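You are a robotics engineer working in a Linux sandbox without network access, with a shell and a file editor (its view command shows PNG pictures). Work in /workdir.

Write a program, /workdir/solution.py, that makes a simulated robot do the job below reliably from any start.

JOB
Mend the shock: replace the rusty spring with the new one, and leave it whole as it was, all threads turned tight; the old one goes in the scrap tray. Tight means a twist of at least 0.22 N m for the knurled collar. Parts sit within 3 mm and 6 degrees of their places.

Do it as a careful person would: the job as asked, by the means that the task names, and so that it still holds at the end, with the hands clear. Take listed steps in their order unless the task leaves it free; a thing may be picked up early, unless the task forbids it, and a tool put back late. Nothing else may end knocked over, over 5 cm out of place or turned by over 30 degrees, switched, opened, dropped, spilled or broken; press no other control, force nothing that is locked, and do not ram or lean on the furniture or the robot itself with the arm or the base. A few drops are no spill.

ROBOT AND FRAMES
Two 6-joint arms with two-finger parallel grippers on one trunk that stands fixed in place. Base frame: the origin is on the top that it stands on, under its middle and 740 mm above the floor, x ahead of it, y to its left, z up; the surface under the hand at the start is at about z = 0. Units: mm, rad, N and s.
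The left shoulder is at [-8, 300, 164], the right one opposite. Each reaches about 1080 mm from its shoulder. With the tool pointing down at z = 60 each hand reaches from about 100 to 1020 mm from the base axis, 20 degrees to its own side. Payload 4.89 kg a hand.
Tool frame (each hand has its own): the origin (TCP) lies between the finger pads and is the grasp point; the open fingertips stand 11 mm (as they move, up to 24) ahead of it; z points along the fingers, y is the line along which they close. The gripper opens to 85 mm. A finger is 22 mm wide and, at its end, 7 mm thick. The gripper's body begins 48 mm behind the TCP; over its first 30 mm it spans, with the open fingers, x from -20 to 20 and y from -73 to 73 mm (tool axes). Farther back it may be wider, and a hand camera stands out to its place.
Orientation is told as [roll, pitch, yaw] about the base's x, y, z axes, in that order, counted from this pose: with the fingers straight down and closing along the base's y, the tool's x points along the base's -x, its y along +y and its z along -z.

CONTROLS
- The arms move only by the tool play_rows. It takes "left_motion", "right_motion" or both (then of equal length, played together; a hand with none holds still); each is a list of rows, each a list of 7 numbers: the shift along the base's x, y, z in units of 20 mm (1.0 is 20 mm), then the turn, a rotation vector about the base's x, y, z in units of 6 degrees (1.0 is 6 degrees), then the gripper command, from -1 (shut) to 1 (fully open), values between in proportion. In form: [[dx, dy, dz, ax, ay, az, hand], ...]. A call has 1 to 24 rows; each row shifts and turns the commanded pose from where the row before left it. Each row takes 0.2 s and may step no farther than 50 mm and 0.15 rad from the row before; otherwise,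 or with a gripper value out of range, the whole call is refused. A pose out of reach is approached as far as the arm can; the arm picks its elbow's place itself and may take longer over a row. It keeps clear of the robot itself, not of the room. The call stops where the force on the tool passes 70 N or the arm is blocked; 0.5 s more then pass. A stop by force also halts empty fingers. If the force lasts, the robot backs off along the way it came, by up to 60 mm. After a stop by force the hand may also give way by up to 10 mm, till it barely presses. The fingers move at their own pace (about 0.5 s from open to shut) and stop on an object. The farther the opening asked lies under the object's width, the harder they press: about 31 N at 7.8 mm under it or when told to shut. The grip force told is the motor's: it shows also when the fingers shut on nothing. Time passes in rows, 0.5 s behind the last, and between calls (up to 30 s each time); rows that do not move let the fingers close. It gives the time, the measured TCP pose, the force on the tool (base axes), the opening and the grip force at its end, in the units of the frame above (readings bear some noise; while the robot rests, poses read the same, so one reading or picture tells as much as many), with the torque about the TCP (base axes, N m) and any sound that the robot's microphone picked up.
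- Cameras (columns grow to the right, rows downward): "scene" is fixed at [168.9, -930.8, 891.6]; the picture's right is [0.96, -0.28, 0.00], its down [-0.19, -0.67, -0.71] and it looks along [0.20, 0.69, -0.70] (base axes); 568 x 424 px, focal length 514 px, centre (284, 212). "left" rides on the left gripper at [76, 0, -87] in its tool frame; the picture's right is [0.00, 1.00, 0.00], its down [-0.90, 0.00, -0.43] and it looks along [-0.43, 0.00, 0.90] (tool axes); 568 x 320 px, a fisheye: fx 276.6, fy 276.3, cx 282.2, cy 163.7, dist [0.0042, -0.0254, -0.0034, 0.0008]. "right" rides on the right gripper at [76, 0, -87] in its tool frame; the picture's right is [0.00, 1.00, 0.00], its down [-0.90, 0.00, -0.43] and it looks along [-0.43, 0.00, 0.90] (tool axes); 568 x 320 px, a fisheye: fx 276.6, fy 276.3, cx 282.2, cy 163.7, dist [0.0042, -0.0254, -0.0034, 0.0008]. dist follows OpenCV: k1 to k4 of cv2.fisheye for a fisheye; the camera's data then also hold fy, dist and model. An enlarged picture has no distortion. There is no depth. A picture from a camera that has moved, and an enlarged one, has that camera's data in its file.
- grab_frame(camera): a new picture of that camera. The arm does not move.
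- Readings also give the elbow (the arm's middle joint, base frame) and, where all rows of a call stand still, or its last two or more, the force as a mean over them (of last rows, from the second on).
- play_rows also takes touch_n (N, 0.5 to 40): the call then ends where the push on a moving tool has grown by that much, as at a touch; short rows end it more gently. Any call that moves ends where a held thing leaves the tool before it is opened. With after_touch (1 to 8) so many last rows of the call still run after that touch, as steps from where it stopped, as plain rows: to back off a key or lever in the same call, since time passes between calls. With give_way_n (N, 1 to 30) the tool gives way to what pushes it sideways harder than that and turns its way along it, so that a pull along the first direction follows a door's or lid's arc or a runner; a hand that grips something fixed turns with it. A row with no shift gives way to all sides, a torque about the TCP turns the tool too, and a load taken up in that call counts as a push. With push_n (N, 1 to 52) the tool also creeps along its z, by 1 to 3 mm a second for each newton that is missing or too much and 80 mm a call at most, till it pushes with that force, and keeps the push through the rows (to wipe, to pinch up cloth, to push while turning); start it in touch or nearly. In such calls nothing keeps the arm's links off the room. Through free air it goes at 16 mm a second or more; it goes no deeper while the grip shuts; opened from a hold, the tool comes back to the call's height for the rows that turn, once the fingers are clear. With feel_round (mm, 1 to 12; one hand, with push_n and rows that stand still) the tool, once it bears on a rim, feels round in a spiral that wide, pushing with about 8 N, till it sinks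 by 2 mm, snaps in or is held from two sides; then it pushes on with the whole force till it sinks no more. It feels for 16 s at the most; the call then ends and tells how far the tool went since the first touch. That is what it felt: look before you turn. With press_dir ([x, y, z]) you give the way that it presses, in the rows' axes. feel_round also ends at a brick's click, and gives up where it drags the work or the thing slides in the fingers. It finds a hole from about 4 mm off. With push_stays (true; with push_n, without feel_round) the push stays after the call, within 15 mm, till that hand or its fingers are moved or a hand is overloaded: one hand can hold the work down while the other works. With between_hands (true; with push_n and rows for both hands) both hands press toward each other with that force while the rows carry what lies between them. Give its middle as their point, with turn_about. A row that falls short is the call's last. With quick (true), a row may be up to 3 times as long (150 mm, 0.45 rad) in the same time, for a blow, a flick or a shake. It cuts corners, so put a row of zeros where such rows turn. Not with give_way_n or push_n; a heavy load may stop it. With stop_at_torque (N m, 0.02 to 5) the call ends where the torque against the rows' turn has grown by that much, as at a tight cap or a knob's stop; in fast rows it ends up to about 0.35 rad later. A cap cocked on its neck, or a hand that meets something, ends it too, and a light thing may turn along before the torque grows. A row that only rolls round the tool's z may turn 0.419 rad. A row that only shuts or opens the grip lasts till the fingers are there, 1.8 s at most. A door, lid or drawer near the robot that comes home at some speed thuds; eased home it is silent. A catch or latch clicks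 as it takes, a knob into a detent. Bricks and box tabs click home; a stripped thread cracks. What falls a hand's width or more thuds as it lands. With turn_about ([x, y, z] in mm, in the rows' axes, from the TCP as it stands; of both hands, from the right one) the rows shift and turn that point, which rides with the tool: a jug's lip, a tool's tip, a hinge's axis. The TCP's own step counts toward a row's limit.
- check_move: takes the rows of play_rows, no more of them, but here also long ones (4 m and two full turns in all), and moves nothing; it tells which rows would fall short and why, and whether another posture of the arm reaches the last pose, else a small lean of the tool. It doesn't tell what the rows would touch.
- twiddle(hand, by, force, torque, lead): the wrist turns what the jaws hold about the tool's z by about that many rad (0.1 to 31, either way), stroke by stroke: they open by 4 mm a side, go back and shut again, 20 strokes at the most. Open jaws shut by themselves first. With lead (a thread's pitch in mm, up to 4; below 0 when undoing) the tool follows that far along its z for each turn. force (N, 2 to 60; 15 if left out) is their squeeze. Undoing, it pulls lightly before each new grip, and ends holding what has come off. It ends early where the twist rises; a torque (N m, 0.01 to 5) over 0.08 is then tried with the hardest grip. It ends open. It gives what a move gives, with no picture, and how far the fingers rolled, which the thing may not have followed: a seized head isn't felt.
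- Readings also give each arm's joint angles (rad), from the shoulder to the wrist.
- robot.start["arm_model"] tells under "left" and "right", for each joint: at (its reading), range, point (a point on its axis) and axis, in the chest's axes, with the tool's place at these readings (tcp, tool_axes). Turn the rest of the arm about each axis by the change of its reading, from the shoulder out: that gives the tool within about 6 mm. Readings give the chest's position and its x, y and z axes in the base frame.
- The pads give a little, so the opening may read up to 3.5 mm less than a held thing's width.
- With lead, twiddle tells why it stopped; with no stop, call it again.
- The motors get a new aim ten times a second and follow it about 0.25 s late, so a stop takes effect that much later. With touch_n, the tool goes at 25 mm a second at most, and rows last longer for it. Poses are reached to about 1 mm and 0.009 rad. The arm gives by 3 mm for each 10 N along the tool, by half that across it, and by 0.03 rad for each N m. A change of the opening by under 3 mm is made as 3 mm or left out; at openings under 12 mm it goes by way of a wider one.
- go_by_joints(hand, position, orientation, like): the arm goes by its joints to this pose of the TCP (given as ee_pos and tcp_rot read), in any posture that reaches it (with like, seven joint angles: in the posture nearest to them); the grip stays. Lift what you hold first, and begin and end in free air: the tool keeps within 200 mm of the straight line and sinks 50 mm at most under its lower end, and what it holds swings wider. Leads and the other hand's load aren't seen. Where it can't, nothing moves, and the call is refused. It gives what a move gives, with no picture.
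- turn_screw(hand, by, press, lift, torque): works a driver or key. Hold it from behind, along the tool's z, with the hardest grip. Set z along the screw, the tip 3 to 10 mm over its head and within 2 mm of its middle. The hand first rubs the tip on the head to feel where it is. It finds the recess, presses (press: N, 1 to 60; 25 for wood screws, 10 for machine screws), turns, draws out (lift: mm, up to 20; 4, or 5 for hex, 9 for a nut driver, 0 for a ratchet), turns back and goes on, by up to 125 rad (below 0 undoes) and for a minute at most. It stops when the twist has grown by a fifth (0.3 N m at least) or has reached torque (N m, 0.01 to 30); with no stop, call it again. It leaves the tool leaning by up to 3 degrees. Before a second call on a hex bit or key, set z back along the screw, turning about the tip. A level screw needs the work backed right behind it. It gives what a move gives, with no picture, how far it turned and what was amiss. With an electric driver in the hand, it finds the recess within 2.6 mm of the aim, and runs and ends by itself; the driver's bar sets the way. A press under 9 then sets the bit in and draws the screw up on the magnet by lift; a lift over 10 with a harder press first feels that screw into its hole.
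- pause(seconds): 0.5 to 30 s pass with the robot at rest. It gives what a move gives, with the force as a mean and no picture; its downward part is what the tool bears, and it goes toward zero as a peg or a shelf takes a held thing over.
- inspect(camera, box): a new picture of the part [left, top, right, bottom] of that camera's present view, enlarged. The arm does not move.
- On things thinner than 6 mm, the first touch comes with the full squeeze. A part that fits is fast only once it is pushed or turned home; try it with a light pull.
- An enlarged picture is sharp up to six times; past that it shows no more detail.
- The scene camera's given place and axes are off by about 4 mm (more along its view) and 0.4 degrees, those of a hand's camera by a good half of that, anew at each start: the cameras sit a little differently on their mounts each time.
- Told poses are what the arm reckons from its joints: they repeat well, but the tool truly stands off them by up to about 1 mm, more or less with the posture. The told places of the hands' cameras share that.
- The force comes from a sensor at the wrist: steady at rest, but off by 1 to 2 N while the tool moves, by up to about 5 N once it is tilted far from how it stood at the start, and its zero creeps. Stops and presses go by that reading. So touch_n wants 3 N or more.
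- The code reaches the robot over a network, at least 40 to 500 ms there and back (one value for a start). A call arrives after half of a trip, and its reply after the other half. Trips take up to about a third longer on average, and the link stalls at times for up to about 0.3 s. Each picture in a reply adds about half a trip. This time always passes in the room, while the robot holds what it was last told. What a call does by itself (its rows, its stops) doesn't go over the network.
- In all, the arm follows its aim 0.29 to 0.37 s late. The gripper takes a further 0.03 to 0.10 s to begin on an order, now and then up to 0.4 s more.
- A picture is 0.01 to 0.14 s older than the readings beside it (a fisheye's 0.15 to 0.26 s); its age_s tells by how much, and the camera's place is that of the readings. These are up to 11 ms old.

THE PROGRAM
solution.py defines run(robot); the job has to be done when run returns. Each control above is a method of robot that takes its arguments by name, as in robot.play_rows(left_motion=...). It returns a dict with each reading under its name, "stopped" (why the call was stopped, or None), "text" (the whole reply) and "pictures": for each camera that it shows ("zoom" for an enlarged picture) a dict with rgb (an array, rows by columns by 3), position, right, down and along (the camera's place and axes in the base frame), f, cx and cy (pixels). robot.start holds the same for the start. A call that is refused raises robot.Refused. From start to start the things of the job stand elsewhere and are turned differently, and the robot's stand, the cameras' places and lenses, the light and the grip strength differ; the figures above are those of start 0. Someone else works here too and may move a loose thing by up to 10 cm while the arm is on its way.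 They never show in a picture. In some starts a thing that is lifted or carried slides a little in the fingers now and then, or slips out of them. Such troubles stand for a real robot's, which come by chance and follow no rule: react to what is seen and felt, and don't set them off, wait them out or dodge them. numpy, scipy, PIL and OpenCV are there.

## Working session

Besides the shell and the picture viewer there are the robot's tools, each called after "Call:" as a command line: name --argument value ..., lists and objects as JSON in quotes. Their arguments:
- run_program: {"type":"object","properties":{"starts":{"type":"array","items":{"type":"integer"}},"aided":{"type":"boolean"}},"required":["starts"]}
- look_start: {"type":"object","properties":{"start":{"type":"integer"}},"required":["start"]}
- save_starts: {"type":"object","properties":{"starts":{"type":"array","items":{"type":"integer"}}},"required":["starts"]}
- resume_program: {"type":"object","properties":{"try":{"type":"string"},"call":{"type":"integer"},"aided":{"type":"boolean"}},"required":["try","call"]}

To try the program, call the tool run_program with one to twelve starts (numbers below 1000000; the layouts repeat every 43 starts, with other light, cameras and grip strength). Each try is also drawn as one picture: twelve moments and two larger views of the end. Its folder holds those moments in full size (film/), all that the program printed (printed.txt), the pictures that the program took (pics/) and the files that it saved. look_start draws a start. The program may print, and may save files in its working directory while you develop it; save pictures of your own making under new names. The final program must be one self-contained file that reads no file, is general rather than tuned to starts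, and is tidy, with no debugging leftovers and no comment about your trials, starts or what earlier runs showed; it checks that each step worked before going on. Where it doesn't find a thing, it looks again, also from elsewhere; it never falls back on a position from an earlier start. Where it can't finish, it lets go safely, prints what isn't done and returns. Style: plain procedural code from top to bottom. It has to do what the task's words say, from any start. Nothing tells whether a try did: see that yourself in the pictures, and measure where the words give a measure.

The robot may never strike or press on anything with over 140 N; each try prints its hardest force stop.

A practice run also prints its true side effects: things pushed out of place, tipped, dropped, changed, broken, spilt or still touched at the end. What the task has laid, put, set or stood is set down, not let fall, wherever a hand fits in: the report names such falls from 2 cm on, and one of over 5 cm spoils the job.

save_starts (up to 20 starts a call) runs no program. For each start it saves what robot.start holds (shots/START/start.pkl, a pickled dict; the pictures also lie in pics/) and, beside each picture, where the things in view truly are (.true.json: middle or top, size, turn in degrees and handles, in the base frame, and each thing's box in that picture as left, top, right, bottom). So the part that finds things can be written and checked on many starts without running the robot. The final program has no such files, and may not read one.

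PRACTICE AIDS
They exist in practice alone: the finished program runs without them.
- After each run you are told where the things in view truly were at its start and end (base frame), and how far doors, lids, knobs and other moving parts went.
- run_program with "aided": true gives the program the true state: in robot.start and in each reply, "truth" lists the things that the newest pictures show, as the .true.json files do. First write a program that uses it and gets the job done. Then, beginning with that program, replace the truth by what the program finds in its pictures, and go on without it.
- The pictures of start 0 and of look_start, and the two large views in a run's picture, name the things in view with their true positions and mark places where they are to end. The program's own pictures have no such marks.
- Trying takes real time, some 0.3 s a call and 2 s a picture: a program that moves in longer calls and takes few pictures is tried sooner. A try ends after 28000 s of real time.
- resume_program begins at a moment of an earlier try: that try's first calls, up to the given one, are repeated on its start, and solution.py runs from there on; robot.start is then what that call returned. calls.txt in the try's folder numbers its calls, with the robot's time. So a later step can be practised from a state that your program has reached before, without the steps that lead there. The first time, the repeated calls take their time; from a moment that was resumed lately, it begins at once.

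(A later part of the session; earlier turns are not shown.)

```bash
cd /workdir && sed -n '/STEP screw the collar/,$p' runs/019_start11/log.txt | cut -c1-200 | sed -n '12,135p'
```

```text
  #237 387.9 l [289.0, 12.3, 23.2] [0.0, -0.002, -1.305] F [-0.4, -0.2, 0.7] Tz 0.0 w 63.6 0.0 
  #238 389.7 l [288.9, 12.3, 23.3] [-0.002, -0.002, -1.305] F [-0.2, -0.1, 0.6] Tz 0.0 w 50.7 43.5 
  #239 390.9 l [289.1, 12.1, 43.4] [-0.002, -0.002, -1.307] F [-0.5, 0.2, -0.4] Tz -0.02 w 50.7 43.8 
  #240 392.8 l [288.5, 12.6, 254.8] [-0.002, -0.002, -1.307] F [-0.4, 0.1, -0.9] Tz -0.02 w 50.7 43.6 
  #241 398.4 l [344.4, 139.8, 255.0] [-0.001, 0.002, 2.021] F [-0.5, -0.2, -0.3] Tz -0.01 w 48.8 36.1 
  #242 399.7 l [348.7, 150.5, 255.4] [0.002, -0.005, 2.3] F [-0.5, -0.1, -0.2] Tz 0.0 w 48.8 36.8 
  #243 400.6 l [349.3, 150.1, 237.4] [0.002, -0.005, 2.3] F [-0.2, 0.1, -0.2] Tz 0.0 w 48.8 36.8 
  #244 inspect left
* check_hold collar inhand [-1.7, -0.0, 17.4] ax [-0.002, -0.002, -1.0] ph 105 world [348.1, 151.4, 220.0] [0.87] true [([348.0, 151.0, 220.0], -46.0, 0)] cpu 0.1
  #245 401.8 l [350.4, 148.8, 237.3] [0.002, -0.005, 2.3] F [-0.4, 0.4, 0.1] Tz 0.01 w 48.8 36.6 
  #246 402.8 l [351.0, 149.6, 237.3] [0.002, 0.003, 2.3] F [-0.6, 0.1, -0.3] Tz 0.0 w 48.8 36.1 
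  #247 406.4 l [351.1, 149.4, 197.4] [0.002, 0.003, 2.3] F [-0.5, 0.0, -0.2] Tz 0.01 w 48.8 36.5 
  #248 408.5 l [350.8, 149.4, 192.6] [0.002, 0.002, 2.3] F [-0.1, -0.1, 0.6] Tz 0.01 w 48.8 35.7 stopped in row 8 (left hand): TOUCH
  #249 409.4 l [350.8, 149.4, 192.6] [0.002, 0.002, 2.3] F [-0.5, 0.3, 3.4] Tz 0.01 w 48.8 36.4 
  #250 414.0 l [350.8, 150.1, 191.3] [0.002, 0.005, -3.107] F [-0.1, 3.4, 4.9] Tz 0.03 w 48.8 36.2 
  #251 415.2 l [350.8, 150.1, 191.3] [0.002, 0.005, -3.108] F [2.8, 2.5, -5.2] Tz 0.02 w 48.8 36.4 
  #252 416.1 l [350.8, 150.1, 191.3] [0.002, 0.005, -3.108] F [0.8, 3.7, 2.5] Tz 0.02 w 48.8 35.8 
  #253 417.7 l [350.8, 150.1, 191.3] [0.002, 0.005, -3.108] F [-0.4, 0.5, 0.1] Tz 0.0 w 63.6 0.1 
  #254 421.3 l [351.0, 149.4, 189.0] [0.0, -0.002, 2.299] F [-0.7, 0.0, 0.0] Tz 0.0 w 63.6 0.0 
  #255 422.3 l [349.5, 150.6, 190.5] [0.0, -0.002, 2.297] F [-0.4, -0.1, 0.1] Tz -0.02 w 63.6 0.1 
  #256 423.2 l [349.3, 150.5, 191.6] [0.0, -0.002, 2.295] F [-0.3, -0.2, 0.0] Tz -0.02 w 63.6 0.1 
  #257 424.2 l [350.9, 150.4, 191.6] [0.0, 0.005, 2.304] F [-0.3, 0.1, 0.0] Tz -0.02 w 63.6 0.0 
  #258 426.3 l [350.4, 149.9, 192.0] [0.001, 0.005, 2.3] F [-2.1, -2.4, 0.3] Tz -0.01 w 50.7 43.5 
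  #259 429.8 l [350.2, 149.9, 190.9] [0.002, 0.004, -3.096] F [-3.5, -3.0, 2.6] Tz 0.03 w 50.7 43.5 
  #260 431.4 l [350.2, 149.9, 190.8] [0.002, 0.004, -3.098] F [-0.1, 0.1, 0.2] Tz -0.01 w 64.8 0.0 
  #261 435.0 l [351.0, 150.8, 190.4] [-0.003, 0.007, 2.302] F [-0.1, 0.1, 0.0] Tz -0.01 w 64.8 0.0 
  #262 435.9 l [351.0, 150.8, 190.3] [-0.003, 0.007, 2.3] F [-0.2, -0.1, -0.1] Tz -0.02 w 64.8 0.1 
  #263 436.9 l [350.3, 150.0, 190.1] [-0.002, -0.002, 2.3] F [-0.3, 0.4, 0.1] Tz -0.01 w 64.8 0.0 
  #264 438.8 l [350.4, 149.9, 190.4] [-0.002, -0.002, 2.3] F [-0.3, 0.1, 0.3] Tz -0.01 w 49.6 43.9 
  #265 442.3 l [350.3, 150.1, 189.3] [-0.002, -0.001, -3.1] F [-0.5, 0.0, 3.0] Tz 0.03 w 49.6 43.7 
  #266 443.5 l [350.3, 150.2, 188.7] [-0.002, -0.001, -3.101] F [-0.2, 0.4, 0.2] Tz 0.0 w 64.4 0.0 
  #267 447.1 l [350.5, 150.2, 188.6] [-0.003, 0.0, 2.299] F [-0.2, 0.2, 0.5] Tz 0.01 w 64.4 0.1 
  #268 448.1 l [350.6, 150.2, 188.5] [-0.003, 0.0, 2.297] F [-0.2, 0.2, 0.4] Tz 0.0 w 64.4 0.2 
  #269 449.9 l [350.0, 150.4, 188.8] [-0.002, 0.0, 2.297] F [-0.2, 0.3, 0.4] Tz 0.0 w 50.3 43.7 
  #270 453.5 l [349.7, 150.0, 187.6] [-0.001, -0.002, -3.103] F [-0.8, 0.2, 0.2] Tz 0.04 w 50.3 44.0 
  #271 454.6 l [349.7, 150.0, 187.6] [-0.001, -0.002, -3.103] F [-0.4, 0.1, 0.2] Tz 0.0 w 64.0 0.0 
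  #272 458.2 l [350.0, 150.0, 187.4] [0.0, -0.002, 2.302] F [-0.2, 0.0, 0.1] Tz -0.01 w 64.0 0.0 
  #273 459.2 l [350.0, 150.0, 187.3] [0.0, -0.002, 2.3] F [-0.4, 0.3, 0.1] Tz -0.01 w 64.0 0.1 
  #274 461.0 l [350.0, 150.0, 187.7] [0.0, 0.0, 2.298] F [-0.3, 0.0, 0.3] Tz -0.01 w 50.7 43.3 
  #275 464.6 l [350.2, 150.0, 186.5] [-0.002, 0.0, -3.098] F [-0.6, 0.1, 0.1] Tz 0.03 w 50.7 43.4 
  #276 465.8 l [350.2, 150.0, 186.5] [-0.002, 0.0, -3.098] F [-0.5, 0.1, 0.0] Tz -0.01 w 64.4 0.0 
  #277 469.3 l [350.4, 150.1, 186.2] [-0.002, -0.002, 2.299] F [-0.4, 0.2, 0.2] Tz -0.01 w 64.4 0.0 
  #278 470.3 l [350.3, 150.1, 186.3] [-0.002, -0.002, 2.297] F [-0.3, 0.1, -0.1] Tz 0.0 w 64.4 0.1 
  #279 472.1 l [350.2, 149.9, 186.5] [-0.002, -0.002, 2.297] F [-0.4, 0.2, 0.2] Tz -0.01 w 48.8 43.4 
  #280 475.7 l [350.3, 150.1, 185.0] [-0.004, -0.002, -3.098] F [-0.3, 1.5, 1.2] Tz 0.03 w 48.8 43.7 
  #281 476.9 l [350.3, 150.1, 185.0] [-0.004, -0.002, -3.1] F [-0.3, 0.0, 0.3] Tz 0.0 w 64.8 0.1 
  #282 480.4 l [350.5, 150.2, 184.8] [0.002, -0.004, 2.295] F [-0.3, 0.0, -0.2] Tz 0.0 w 64.8 0.1 
  #283 481.4 l [350.4, 150.2, 184.9] [0.002, -0.004, 2.294] F [-0.5, -0.1, 0.0] Tz 0.0 w 64.8 0.2 
  #284 483.3 l [350.3, 150.0, 185.1] [0.002, -0.002, 2.299] F [1.3, -3.2, 2.0] Tz -0.04 w 50.7 43.1 
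  #285 486.2 l [350.2, 150.1, 184.1] [0.003, 0.0, -1.998] F [-0.7, 0.3, 3.9] Tz 0.02 w 50.7 43.7 
  #286 487.4 l [350.0, 150.2, 183.0] [0.001, 0.0, -2.0] F [-0.3, 0.4, 0.7] Tz -0.01 w 63.6 0.0 
  #287 490.4 l [350.3, 150.1, 183.4] [0.002, -0.002, 2.297] F [-0.4, -0.1, 0.0] Tz -0.01 w 63.6 0.1 
  #288 491.3 l [350.3, 150.1, 183.4] [0.0, -0.002, 2.295] F [-0.3, 0.0, 0.0] Tz 0.0 w 63.6 0.0 
  #289 493.2 l [350.3, 150.0, 183.6] [0.0, -0.002, 2.295] F [0.8, 1.3, 0.1] Tz 0.01 w 50.7 43.2 
  #290 496.2 l [350.2, 149.9, 183.3] [0.002, -0.002, 1.293] F [-4.5, 2.0, 4.6] Tz -0.22 w 50.7 43.9 stopped in row 12 (left hand): the torque grew by the amount asked; the commanded pose is now the me
  #291 497.8 l [350.2, 149.9, 183.3] [0.001, -0.002, 1.297] F [-0.4, -0.2, 0.2] Tz -0.01 w 64.4 0.0 
  #292 498.9 l [350.1, 149.9, 183.2] [0.002, -0.002, 0.607] F [-0.4, 0.3, 0.3] Tz -0.02 w 64.4 0.0 
  #293 499.9 l [350.1, 149.9, 183.2] [0.002, -0.002, 0.609] F [-0.4, 0.3, 0.2] Tz -0.01 w 64.4 0.1 
  #294 500.9 l [349.9, 151.6, 184.4] [0.002, -0.002, 0.6] F [-0.4, -0.1, 0.2] Tz -0.03 w 64.4 0.1 
  #295 501.8 l [350.1, 150.1, 183.5] [0.002, -0.002, 0.6] F [-0.4, 0.1, 0.1] Tz -0.02 w 64.4 0.1 
  #296 515.2 l [350.3, 150.0, 184.0] [0.005, 0.003, 0.299] F [-0.2, 0.1, 0.3] Tz -0.01 w 74.4 0.0 fingers rolled: 0.14 | strokes: 2 | stopped: the twist at the wrist rose to the torque asked for
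  #297 516.4 l [349.1, 150.9, 254.9] [-0.003, 0.0, 0.3] F [-0.5, 0.3, 0.2] Tz -0.03 w 74.4 0.1 
  #298 517.4 l [350.7, 150.8, 255.0] [-0.002, 0.002, 0.298] F [-0.6, 0.2, 0.1] Tz -0.02 w 74.4 0.2 
  #299 518.8 l [350.7, 150.8, 254.9] [-0.001, 0.0, 0.007] F [-0.5, 0.1, 0.2] Tz -0.03 w 74.4 0.1 
  #300 inspect left
* look_on_shock collar [350.1, 150.5, 166.4] ax [0.034, -0.022, 0.999] ph 0 [0.94] true [([350.0, 150.0, 166.0], -56.0, 0)] cpu 0.1
STEP push in the first bush call 300
  #301 520.5 l [408.8, 12.7, 254.6] [0.002, 0.004, -0.526] F [-0.2, 0.1, 0.4] Tz -0.02 w 74.4 0.1 
  #302 522.1 l [409.2, 12.6, 94.9] [-0.002, 0.002, -0.524] F [-0.1, 0.6, 0.4] Tz 0.01 w 74.4 0.0 
  #303 inspect left
* fit_resting first bush [408.3, 15.6, 9.3] ax [0.867, -0.499, 0.0] ph -29 0.91 [0.32, 0.33, 0.35, 0.54, 0.53, 0.59, 0.3, 0.29] true [([411.0, 13.0, 10.0], 59.0, 90), ([495.0, 202.0, 10.0], -120.0, 90
  #304 523.6 l [404.3, 18.3, 95.5] [-0.002, 0.0, -0.524] F [-0.2, 0.0, 0.1] Tz -0.03 w 74.4 0.1 
  #305 524.6 l [404.1, 18.4, 73.5] [-0.002, 0.002, -0.524] F [-0.4, 0.0, 0.5] Tz 0.0 w 74.4 0.1 
  #306 525.7 l [404.1, 18.4, 73.4] [-0.002, 0.0, -0.524] F [-0.5, 0.0, 0.5] Tz 0.0 w 36.3 0.0 
  #307 526.7 l [404.3, 18.4, 48.0] [-0.002, 0.002, -0.524] F [-0.1, 0.1, 0.6] Tz 0.0 w 36.3 0.2 
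  #308 529.7 l [404.3, 17.9, 26.5] [-0.002, 0.0, -0.524] F [-0.3, 0.3, 0.4] Tz 0.0 w 36.3 0.0 
  #309 530.6 l [404.3, 17.9, 26.5] [-0.002, 0.0, -0.524] F [-0.3, 0.2, 0.4] Tz 0.0 w 36.3 0.0 
  #310 531.8 l [404.3, 17.9, 26.6] [-0.002, 0.0, -0.524] F [-0.1, 0.3, 0.8] Tz 0.0 w 18.5 43.6 
  #311 533.0 l [403.8, 18.2, 45.9] [-0.002, 0.002, -0.524] F [-0.7, 0.1, -0.3] Tz -0.03 w 18.5 44.0 
  #312 535.0 l [403.8, 18.0, 257.9] [-0.002, 0.002, -0.524] F [-0.3, 0.1, 0.1] Tz -0.04 w 18.5 43.3 
  #313 537.3 l [350.4, 182.2, 257.5] [0.0, -0.002, -1.559] F [-0.3, -0.2, 0.3] Tz -0.02 w 18.5 43.6 
  #314 inspect left
* check_hold first bush inhand [-6.4, -0.0, 18.9] ax [-1.0, 0.001, -0.015] ph 172 world [350.5, 175.7, 238.6] [0.83] true [([350.0, 173.0, 240.0], 1.0, 90), ([495.0, 202.0, 10.0], -120.0, 90)] cpu 0.1
  #315 538.5 l [350.9, 184.8, 259.3] [0.0, -0.002, -1.559] F [-0.3, -0.1, 0.0] Tz -0.02 w 18.5 43.5 
  #316 540.1 l [350.9, 185.1, 214.8] [0.0, -0.002, -1.559] F [-0.1, 0.2, 0.5] Tz -0.01 w 18.5 43.9 
  #317 541.0 l [350.4, 179.7, 214.7] [0.0, -0.002, -1.559] F [-0.7, 0.4, 0.2] Tz -0.01 w 18.5 44.4 
  #318 543.7 l [350.9, 175.7, 214.5] [0.0, 0.005, -1.557] F [-0.3, 1.4, 0.3] Tz -0.02 w 18.5 43.6 stopped in row 10 (left hand): TOUCH
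  #319 544.9 l [350.3, 180.1, 214.3] [0.0, 0.005, -1.566] F [-0.3, 0.0, 0.1] Tz -0.02 w 18.5 44.0 
  #320 545.8 l [350.3, 180.2, 215.8] [0.0, 0.005, -1.566] F [-0.1, 0.2, 0.2] Tz -0.03 w 18.5 43.6 
  #321 548.5 l [350.8, 175.5, 215.9] [0.0, 0.014, -1.566] F [-0.3, 0.9, 0.5] Tz -0.02 w 18.5 43.4 stopped in row 10 (left hand): TOUCH
  #322 549.6 l [350.4, 180.0, 215.6] [0.0, 0.0, -1.566] F [-0.6, 0.2, 0.1] Tz -0.03 w 18.5 43.6 
  #323 550.6 l [350.3, 179.9, 213.0] [0.0, 0.002, -1.566] F [-0.3, 0.1, 0.3] Tz -0.02 w 18.5 43.7 
  #324 554.2 l [350.5, 170.8, 212.9] [0.0, 0.009, -1.566] F [-1.8, 10.5, 1.0] Tz -0.06 w 18.5 43.9 
  #325 555.8 l [350.0, 169.5, 212.7] [-0.001, 0.016, -1.566] F [-3.3, 20.4, 1.4] Tz -0.06 w 18.5 43.8 heard: snap
  #326 556.7 l [350.0, 169.8, 212.5] [0.0, 0.003, -1.569] F [-0.7, 1.5, -0.3] Tz -0.15 w 18.5 43.3 
  #327 557.9 l [350.0, 169.8, 212.5] [0.0, 0.003, -1.56] F [-0.2, 0.3, 0.4] Tz -0.02 w 35.9 0.0 
  #328 559.3 l [349.9, 169.8, 257.5] [0.002, 0.003, -1.56] F [-0.2, 0.2, -0.1] Tz -0.03 w 35.9 0.0 
STEP push in the second bush call 328
  #329 560.6 l [349.9, 169.8, 257.4] [0.0, 0.003, -1.56] F [-0.1, 0.3, 0.0] Tz -0.03 w 85.1 0.1 
  #330 563.0 l [492.7, 201.2, 255.3] [-0.004, 0.004, -0.522] F [-0.2, 0.4, 0.3] Tz -0.03 w 85.1 0.0 
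  #331 564.6 l [492.8, 200.8, 95.5] [-0.002, 0.003, -0.523] F [-0.6, -0.1, 0.5] Tz -0.01 w 85.1 0.0 
  #332 inspect left
* fit_resting second bush [492.1, 204.4, 9.3] ax [0.867, -0.498, 0.0] ph -29 0.82 [0.37, 0.5, 0.25, 0.31, 0.33, 0.33, 0.36, 0.34] true [([350.0, 161.0, 195.0], 0.0, 90), ([495.0, 202.0, 10.0], -120.0,
  #333 566.0 l [487.9, 206.8, 95.0] [-0.002, 0.002, -0.523] F [-0.1, -0.1, 0.3] Tz -0.01 w 85.1 0.2 
  #334 567.0 l [488.1, 207.0, 74.5] [-0.001, 0.002, -0.522] F [-0.5, 0.3, 0.3] Tz -0.02 w 85.1 0.0 
  #335 568.6 l [488.0, 207.0, 74.4] [-0.001, 0.002, -0.522] F [-0.4, 0.2, 0.4] Tz -0.02 w 35.9 0.0 
  #336 569.5 l [488.2, 207.1, 49.0] [-0.001, 0.004, -0.522] F [-0.3, 0.1, 0.6] Tz 0.0 w 35.9 0.0 
  #337 570.5 l [487.6, 207.4, 48.3] [-0.001, 0.002, -0.522] F [-0.3, 0.3, 0.7] Tz -0.01 w 35.9 0.1 
  #338 573.5 l [487.5, 207.3, 26.2] [-0.001, 0.002, -0.522] F [-0.4, 0.4, 0.4] Tz 0.0 w 35.9 0.0 
  #339 574.5 l [487.5, 207.3, 26.2] [-0.001, 0.002, -0.522] F [-0.3, 0.4, 0.4] Tz 0.0 w 35.9 0.0 
  #340 575.6 l [487.5, 207.3, 26.1] [-0.001, 0.002, -0.522] F [-0.3, 0.3, 0.3] Tz 0.0 w 18.1 44.0 
  #341 576.8 l [487.2, 207.3, 46.0] [-0.002, 0.002, -0.523] F [-0.1, 0.5, -0.4] Tz -0.02 w 18.1 44.6 
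  #342 578.8 l [486.8, 207.5, 257.2] [0.0, -0.002, -0.522] F [-0.3, 0.2, -0.2] Tz -0.03 w 18.1 44.1 
  #343 582.7 l [349.6, 117.7, 257.0] [0.0, 0.002, 1.576] F [-0.3, 0.6, 0.1] Tz -0.03 w 18.1 44.0 
  #344 inspect left
* check_hold second bush inhand [-7.8, -0.0, 17.7] ax [-1.0, 0.001, -0.016] ph 176 world [349.6, 125.4, 239.3] [0.87] true [([350.0, 161.0, 195.0], 0.0, 90), ([350.0, 127.0, 240.0], 0.0, 90)] cpu 0.0
  #345 583.9 l [349.9, 114.9, 257.8] [0.0, 0.002, 1.576] F [-0.3, 0.5, 0.1] Tz -0.02 w 18.1 43.6 
  #346 585.5 l [349.5, 115.4, 212.8] [-0.002, 0.002, 1.576] F [0.0, 0.4, 0.6] Tz -0.01 w 18.1 44.0 
  #347 586.4 l [349.3, 119.9, 212.8] [0.0, 0.002, 1.576] F [-0.4, 0.2, 0.2] Tz -0.01 w 18.1 44.2 
  #348 587.4 l [350.2, 120.7, 212.7] [0.0, 0.002, 1.576] F [-0.7, -0.1, 0.1] Tz -0.03 w 18.1 43.8 
  #349 588.4 l [350.8, 119.6, 212.7] [0.005, -0.005, 1.585] F [-0.4, 0.2, 0.2] Tz -0.01 w 18.1 44.1 
  #350 591.2 l [350.6, 125.6, 212.0] [0.005, 0.004, 1.583] F [-0.6, -0.2, -0.1] Tz -0.01 w 18.1 43.9 stopped in row 11 (left hand): TOUCH
  #351 592.4 l [351.0, 119.9, 212.8] [-0.002, -0.004, 1.583] F [-0.3, 0.0, 0.5] Tz -0.02 w 18.1 43.9 
  #352 593.4 l [350.1, 119.4, 214.2] [0.0, -0.004, 1.583] F [-0.2, 0.1, 0.2] Tz -0.03 w 18.1 43.8 
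```

```bash
cd /workdir; for s in 11 0 4 16; do echo == $s; sed -n '/STEP push in the first/,$p' runs/019_start$s/log.txt | grep 'check_hold\|TOUCH\|heard\|STEP\|F \[[-0-9.]*, -\?[0-9][0-9]\.' | cut -c1-215; done
```

```text
== 11
STEP push in the first bush call 300
* check_hold first bush inhand [-6.4, -0.0, 18.9] ax [-1.0, 0.001, -0.015] ph 172 world [350.5, 175.7, 238.6] [0.83] true [([350.0, 173.0, 240.0], 1.0, 90), ([495.0, 202.0, 10.0], -120.0, 90)] cpu 0.1
  #318 543.7 l [350.9, 175.7, 214.5] [0.0, 0.005, -1.557] F [-0.3, 1.4, 0.3] Tz -0.02 w 18.5 43.6 stopped in row 10 (left hand): TOUCH
  #321 548.5 l [350.8, 175.5, 215.9] [0.0, 0.014, -1.566] F [-0.3, 0.9, 0.5] Tz -0.02 w 18.5 43.4 stopped in row 10 (left hand): TOUCH
  #324 554.2 l [350.5, 170.8, 212.9] [0.0, 0.009, -1.566] F [-1.8, 10.5, 1.0] Tz -0.06 w 18.5 43.9 
  #325 555.8 l [350.0, 169.5, 212.7] [-0.001, 0.016, -1.566] F [-3.3, 20.4, 1.4] Tz -0.06 w 18.5 43.8 heard: snap
STEP push in the second bush call 328
* check_hold second bush inhand [-7.8, -0.0, 17.7] ax [-1.0, 0.001, -0.016] ph 176 world [349.6, 125.4, 239.3] [0.87] true [([350.0, 161.0, 195.0], 0.0, 90), ([350.0, 127.0, 240.0], 0.0, 90)] cpu 0.0
  #350 591.2 l [350.6, 125.6, 212.0] [0.005, 0.004, 1.583] F [-0.6, -0.2, -0.1] Tz -0.01 w 18.1 43.9 stopped in row 11 (left hand): TOUCH
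  #353 596.1 l [350.7, 124.1, 214.3] [-0.002, 0.007, 1.582] F [-0.4, -0.8, 0.4] Tz -0.03 w 18.1 43.3 stopped in row 11 (left hand): TOUCH
  #356 601.9 l [350.5, 128.6, 211.1] [0.0, -0.003, 1.58] F [-0.3, -1.3, 0.7] Tz -0.02 w 18.1 43.8 stopped in row 14 (left hand): TOUCH
  #357 603.5 l [350.7, 129.0, 211.3] [0.0, 0.009, 1.579] F [-1.5, -12.4, -0.5] Tz -0.01 w 18.1 44.1 
STEP squeeze the bushes home call 360
  #368 622.9 l [349.9, 150.2, 209.2] [-0.005, -0.002, 0.01] F [-2.6, -1.7, 0.5] Tz -0.01 w 42.9 44.0 heard: snap
STEP take the hands clear call 370
== 0
STEP push in the first bush call 300
* check_hold first bush inhand [-6.2, -0.0, 17.1] ax [-1.0, 0.004, 0.023] ph 4 world [350.7, -124.2, 239.2] [0.89] true [([350.0, -126.0, 240.0], 0.0, 90), ([318.0, -8.0, 10.0], 60.0, 90)] cpu 0.0
  #318 547.2 l [350.6, -130.2, 211.7] [0.0, 0.007, -1.574] F [0.1, 1.7, 0.4] Tz 0.0 w 18.4 30.9 stopped in row 13 (left hand): TOUCH
  #319 548.7 l [350.6, -130.5, 211.7] [-0.004, 0.009, -1.575] F [-0.5, 15.2, 1.9] Tz -0.01 w 18.4 31.0 
STEP push in the second bush call 322
* check_hold second bush inhand [-4.7, 0.0, 17.7] ax [-1.0, 0.004, -0.011] ph -169 world [350.1, -178.8, 239.2] [0.91] true [([350.0, -138.0, 195.0], 2.0, 90), ([350.0, -176.0, 240.0], -179.0, 90)] cpu 0.0
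  #344 585.0 l [349.9, -173.1, 212.2] [0.0, 0.005, 1.57] F [1.1, 1.9, -3.1] Tz -0.04 w 18.4 30.7 stopped in row 9 (left hand): TOUCH
  #347 589.6 l [349.6, -175.1, 214.9] [-0.003, 0.009, 1.569] F [-0.4, -0.1, -0.3] Tz 0.01 w 18.4 31.3 stopped in row 9 (left hand): TOUCH
  #350 594.9 l [349.7, -170.2, 211.9] [-0.005, 0.002, 1.569] F [1.4, -1.0, -0.6] Tz -0.02 w 18.4 30.7 stopped in row 13 (left hand): TOUCH
  #351 596.5 l [349.7, -169.8, 212.0] [-0.005, 0.012, 1.569] F [1.8, -11.0, -2.1] Tz -0.01 w 18.4 30.4 
STEP squeeze the bushes home call 354
  #361 614.9 l [349.7, -150.2, 209.9] [-0.004, 0.002, 0.0] F [0.0, 0.5, 3.5] Tz 0.0 w 42.8 30.4 heard: snap, snap
STEP take the hands clear call 363
== 4
STEP push in the first bush call 361
* check_hold first bush inhand [-6.1, -0.0, 17.8] ax [-1.0, 0.005, 0.012] ph 0 world [349.6, -23.1, 238.3] [0.87] true [([350.0, -25.0, 239.0], -2.0, 90), ([228.0, 31.0, 10.0], -135.0, 90)] cpu 0.1
  #379 658.3 l [349.6, -29.7, 211.9] [-0.002, 0.004, -1.574] F [0.8, 2.5, 0.0] Tz 0.01 w 18.5 30.5 stopped in row 14 (left hand): TOUCH
  #380 659.9 l [349.6, -30.1, 212.0] [0.0, 0.013, -1.572] F [1.5, 13.2, 1.8] Tz 0.01 w 18.5 31.2 
STEP push in the second bush call 383
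* check_hold second bush inhand [-5.4, 0.0, 17.0] ax [-1.0, 0.002, -0.024] ph -172 world [349.5, -77.5, 239.0] [0.94] true [([350.0, -38.0, 195.0], 1.0, 90), ([350.0, -75.0, 240.0], -1.0, 90)] cpu 0.1
  #402 693.4 l [349.4, -70.2, 211.6] [0.002, 0.004, 1.561] F [1.0, -2.3, 0.1] Tz -0.01 w 18.5 30.5 stopped in row 13 (left hand): TOUCH
  #403 695.0 l [349.4, -69.7, 211.7] [0.003, 0.012, 1.558] F [0.5, -13.3, -0.4] Tz -0.01 w 18.5 30.7 
STEP squeeze the bushes home call 406
  #413 713.6 l [349.3, -50.0, 209.4] [0.0, 0.002, -0.004] F [0.6, 0.3, 0.2] Tz -0.01 w 42.8 30.6 heard: snap, snap
STEP take the hands clear call 415
== 16
STEP push in the first bush call 295
* check_hold first bush inhand [-5.8, 0.0, 17.2] ax [-1.0, -0.003, 0.019] ph 5 world [350.3, -123.1, 239.9] [0.89] true [([350.0, -125.0, 241.0], -1.0, 90), ([465.0, -57.0, 10.0], 60.0, 90)] cpu 0.0
  #313 616.9 l [350.5, -130.5, 212.0] [-0.003, 0.009, -1.578] F [0.3, 1.0, 0.8] Tz 0.01 w 18.5 24.7 stopped in row 14 (left hand): TOUCH
  #314 618.7 l [350.6, -130.7, 212.0] [0.0, 0.011, -1.576] F [-1.3, 12.0, 0.4] Tz 0.0 w 18.5 25.1 
STEP push in the second bush call 317
* check_hold second bush inhand [-3.8, -0.0, 17.4] ax [-1.0, 0.001, -0.024] ph 175 world [350.1, -181.1, 240.1] [0.91] true [([350.0, -138.0, 195.0], 2.0, 90), ([350.0, -177.0, 240.0], -177.0, 89)] cpu 0.0
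  #336 657.5 l [350.3, -169.4, 212.8] [0.0, 0.004, 1.565] F [0.6, -2.7, 0.3] Tz -0.01 w 18.5 24.3 stopped in row 14 (left hand): TOUCH
  #337 659.3 l [350.1, -168.9, 212.9] [-0.002, 0.012, 1.564] F [1.7, -13.3, -0.6] Tz -0.02 w 18.5 24.8 
STEP squeeze the bushes home call 340
  #347 680.0 l [350.4, -150.0, 209.6] [0.002, 0.0, 0.0] F [-2.2, 1.8, 1.9] Tz 0.03 w 42.8 24.2 heard: snap, snap
STEP take the hands clear call 349
```

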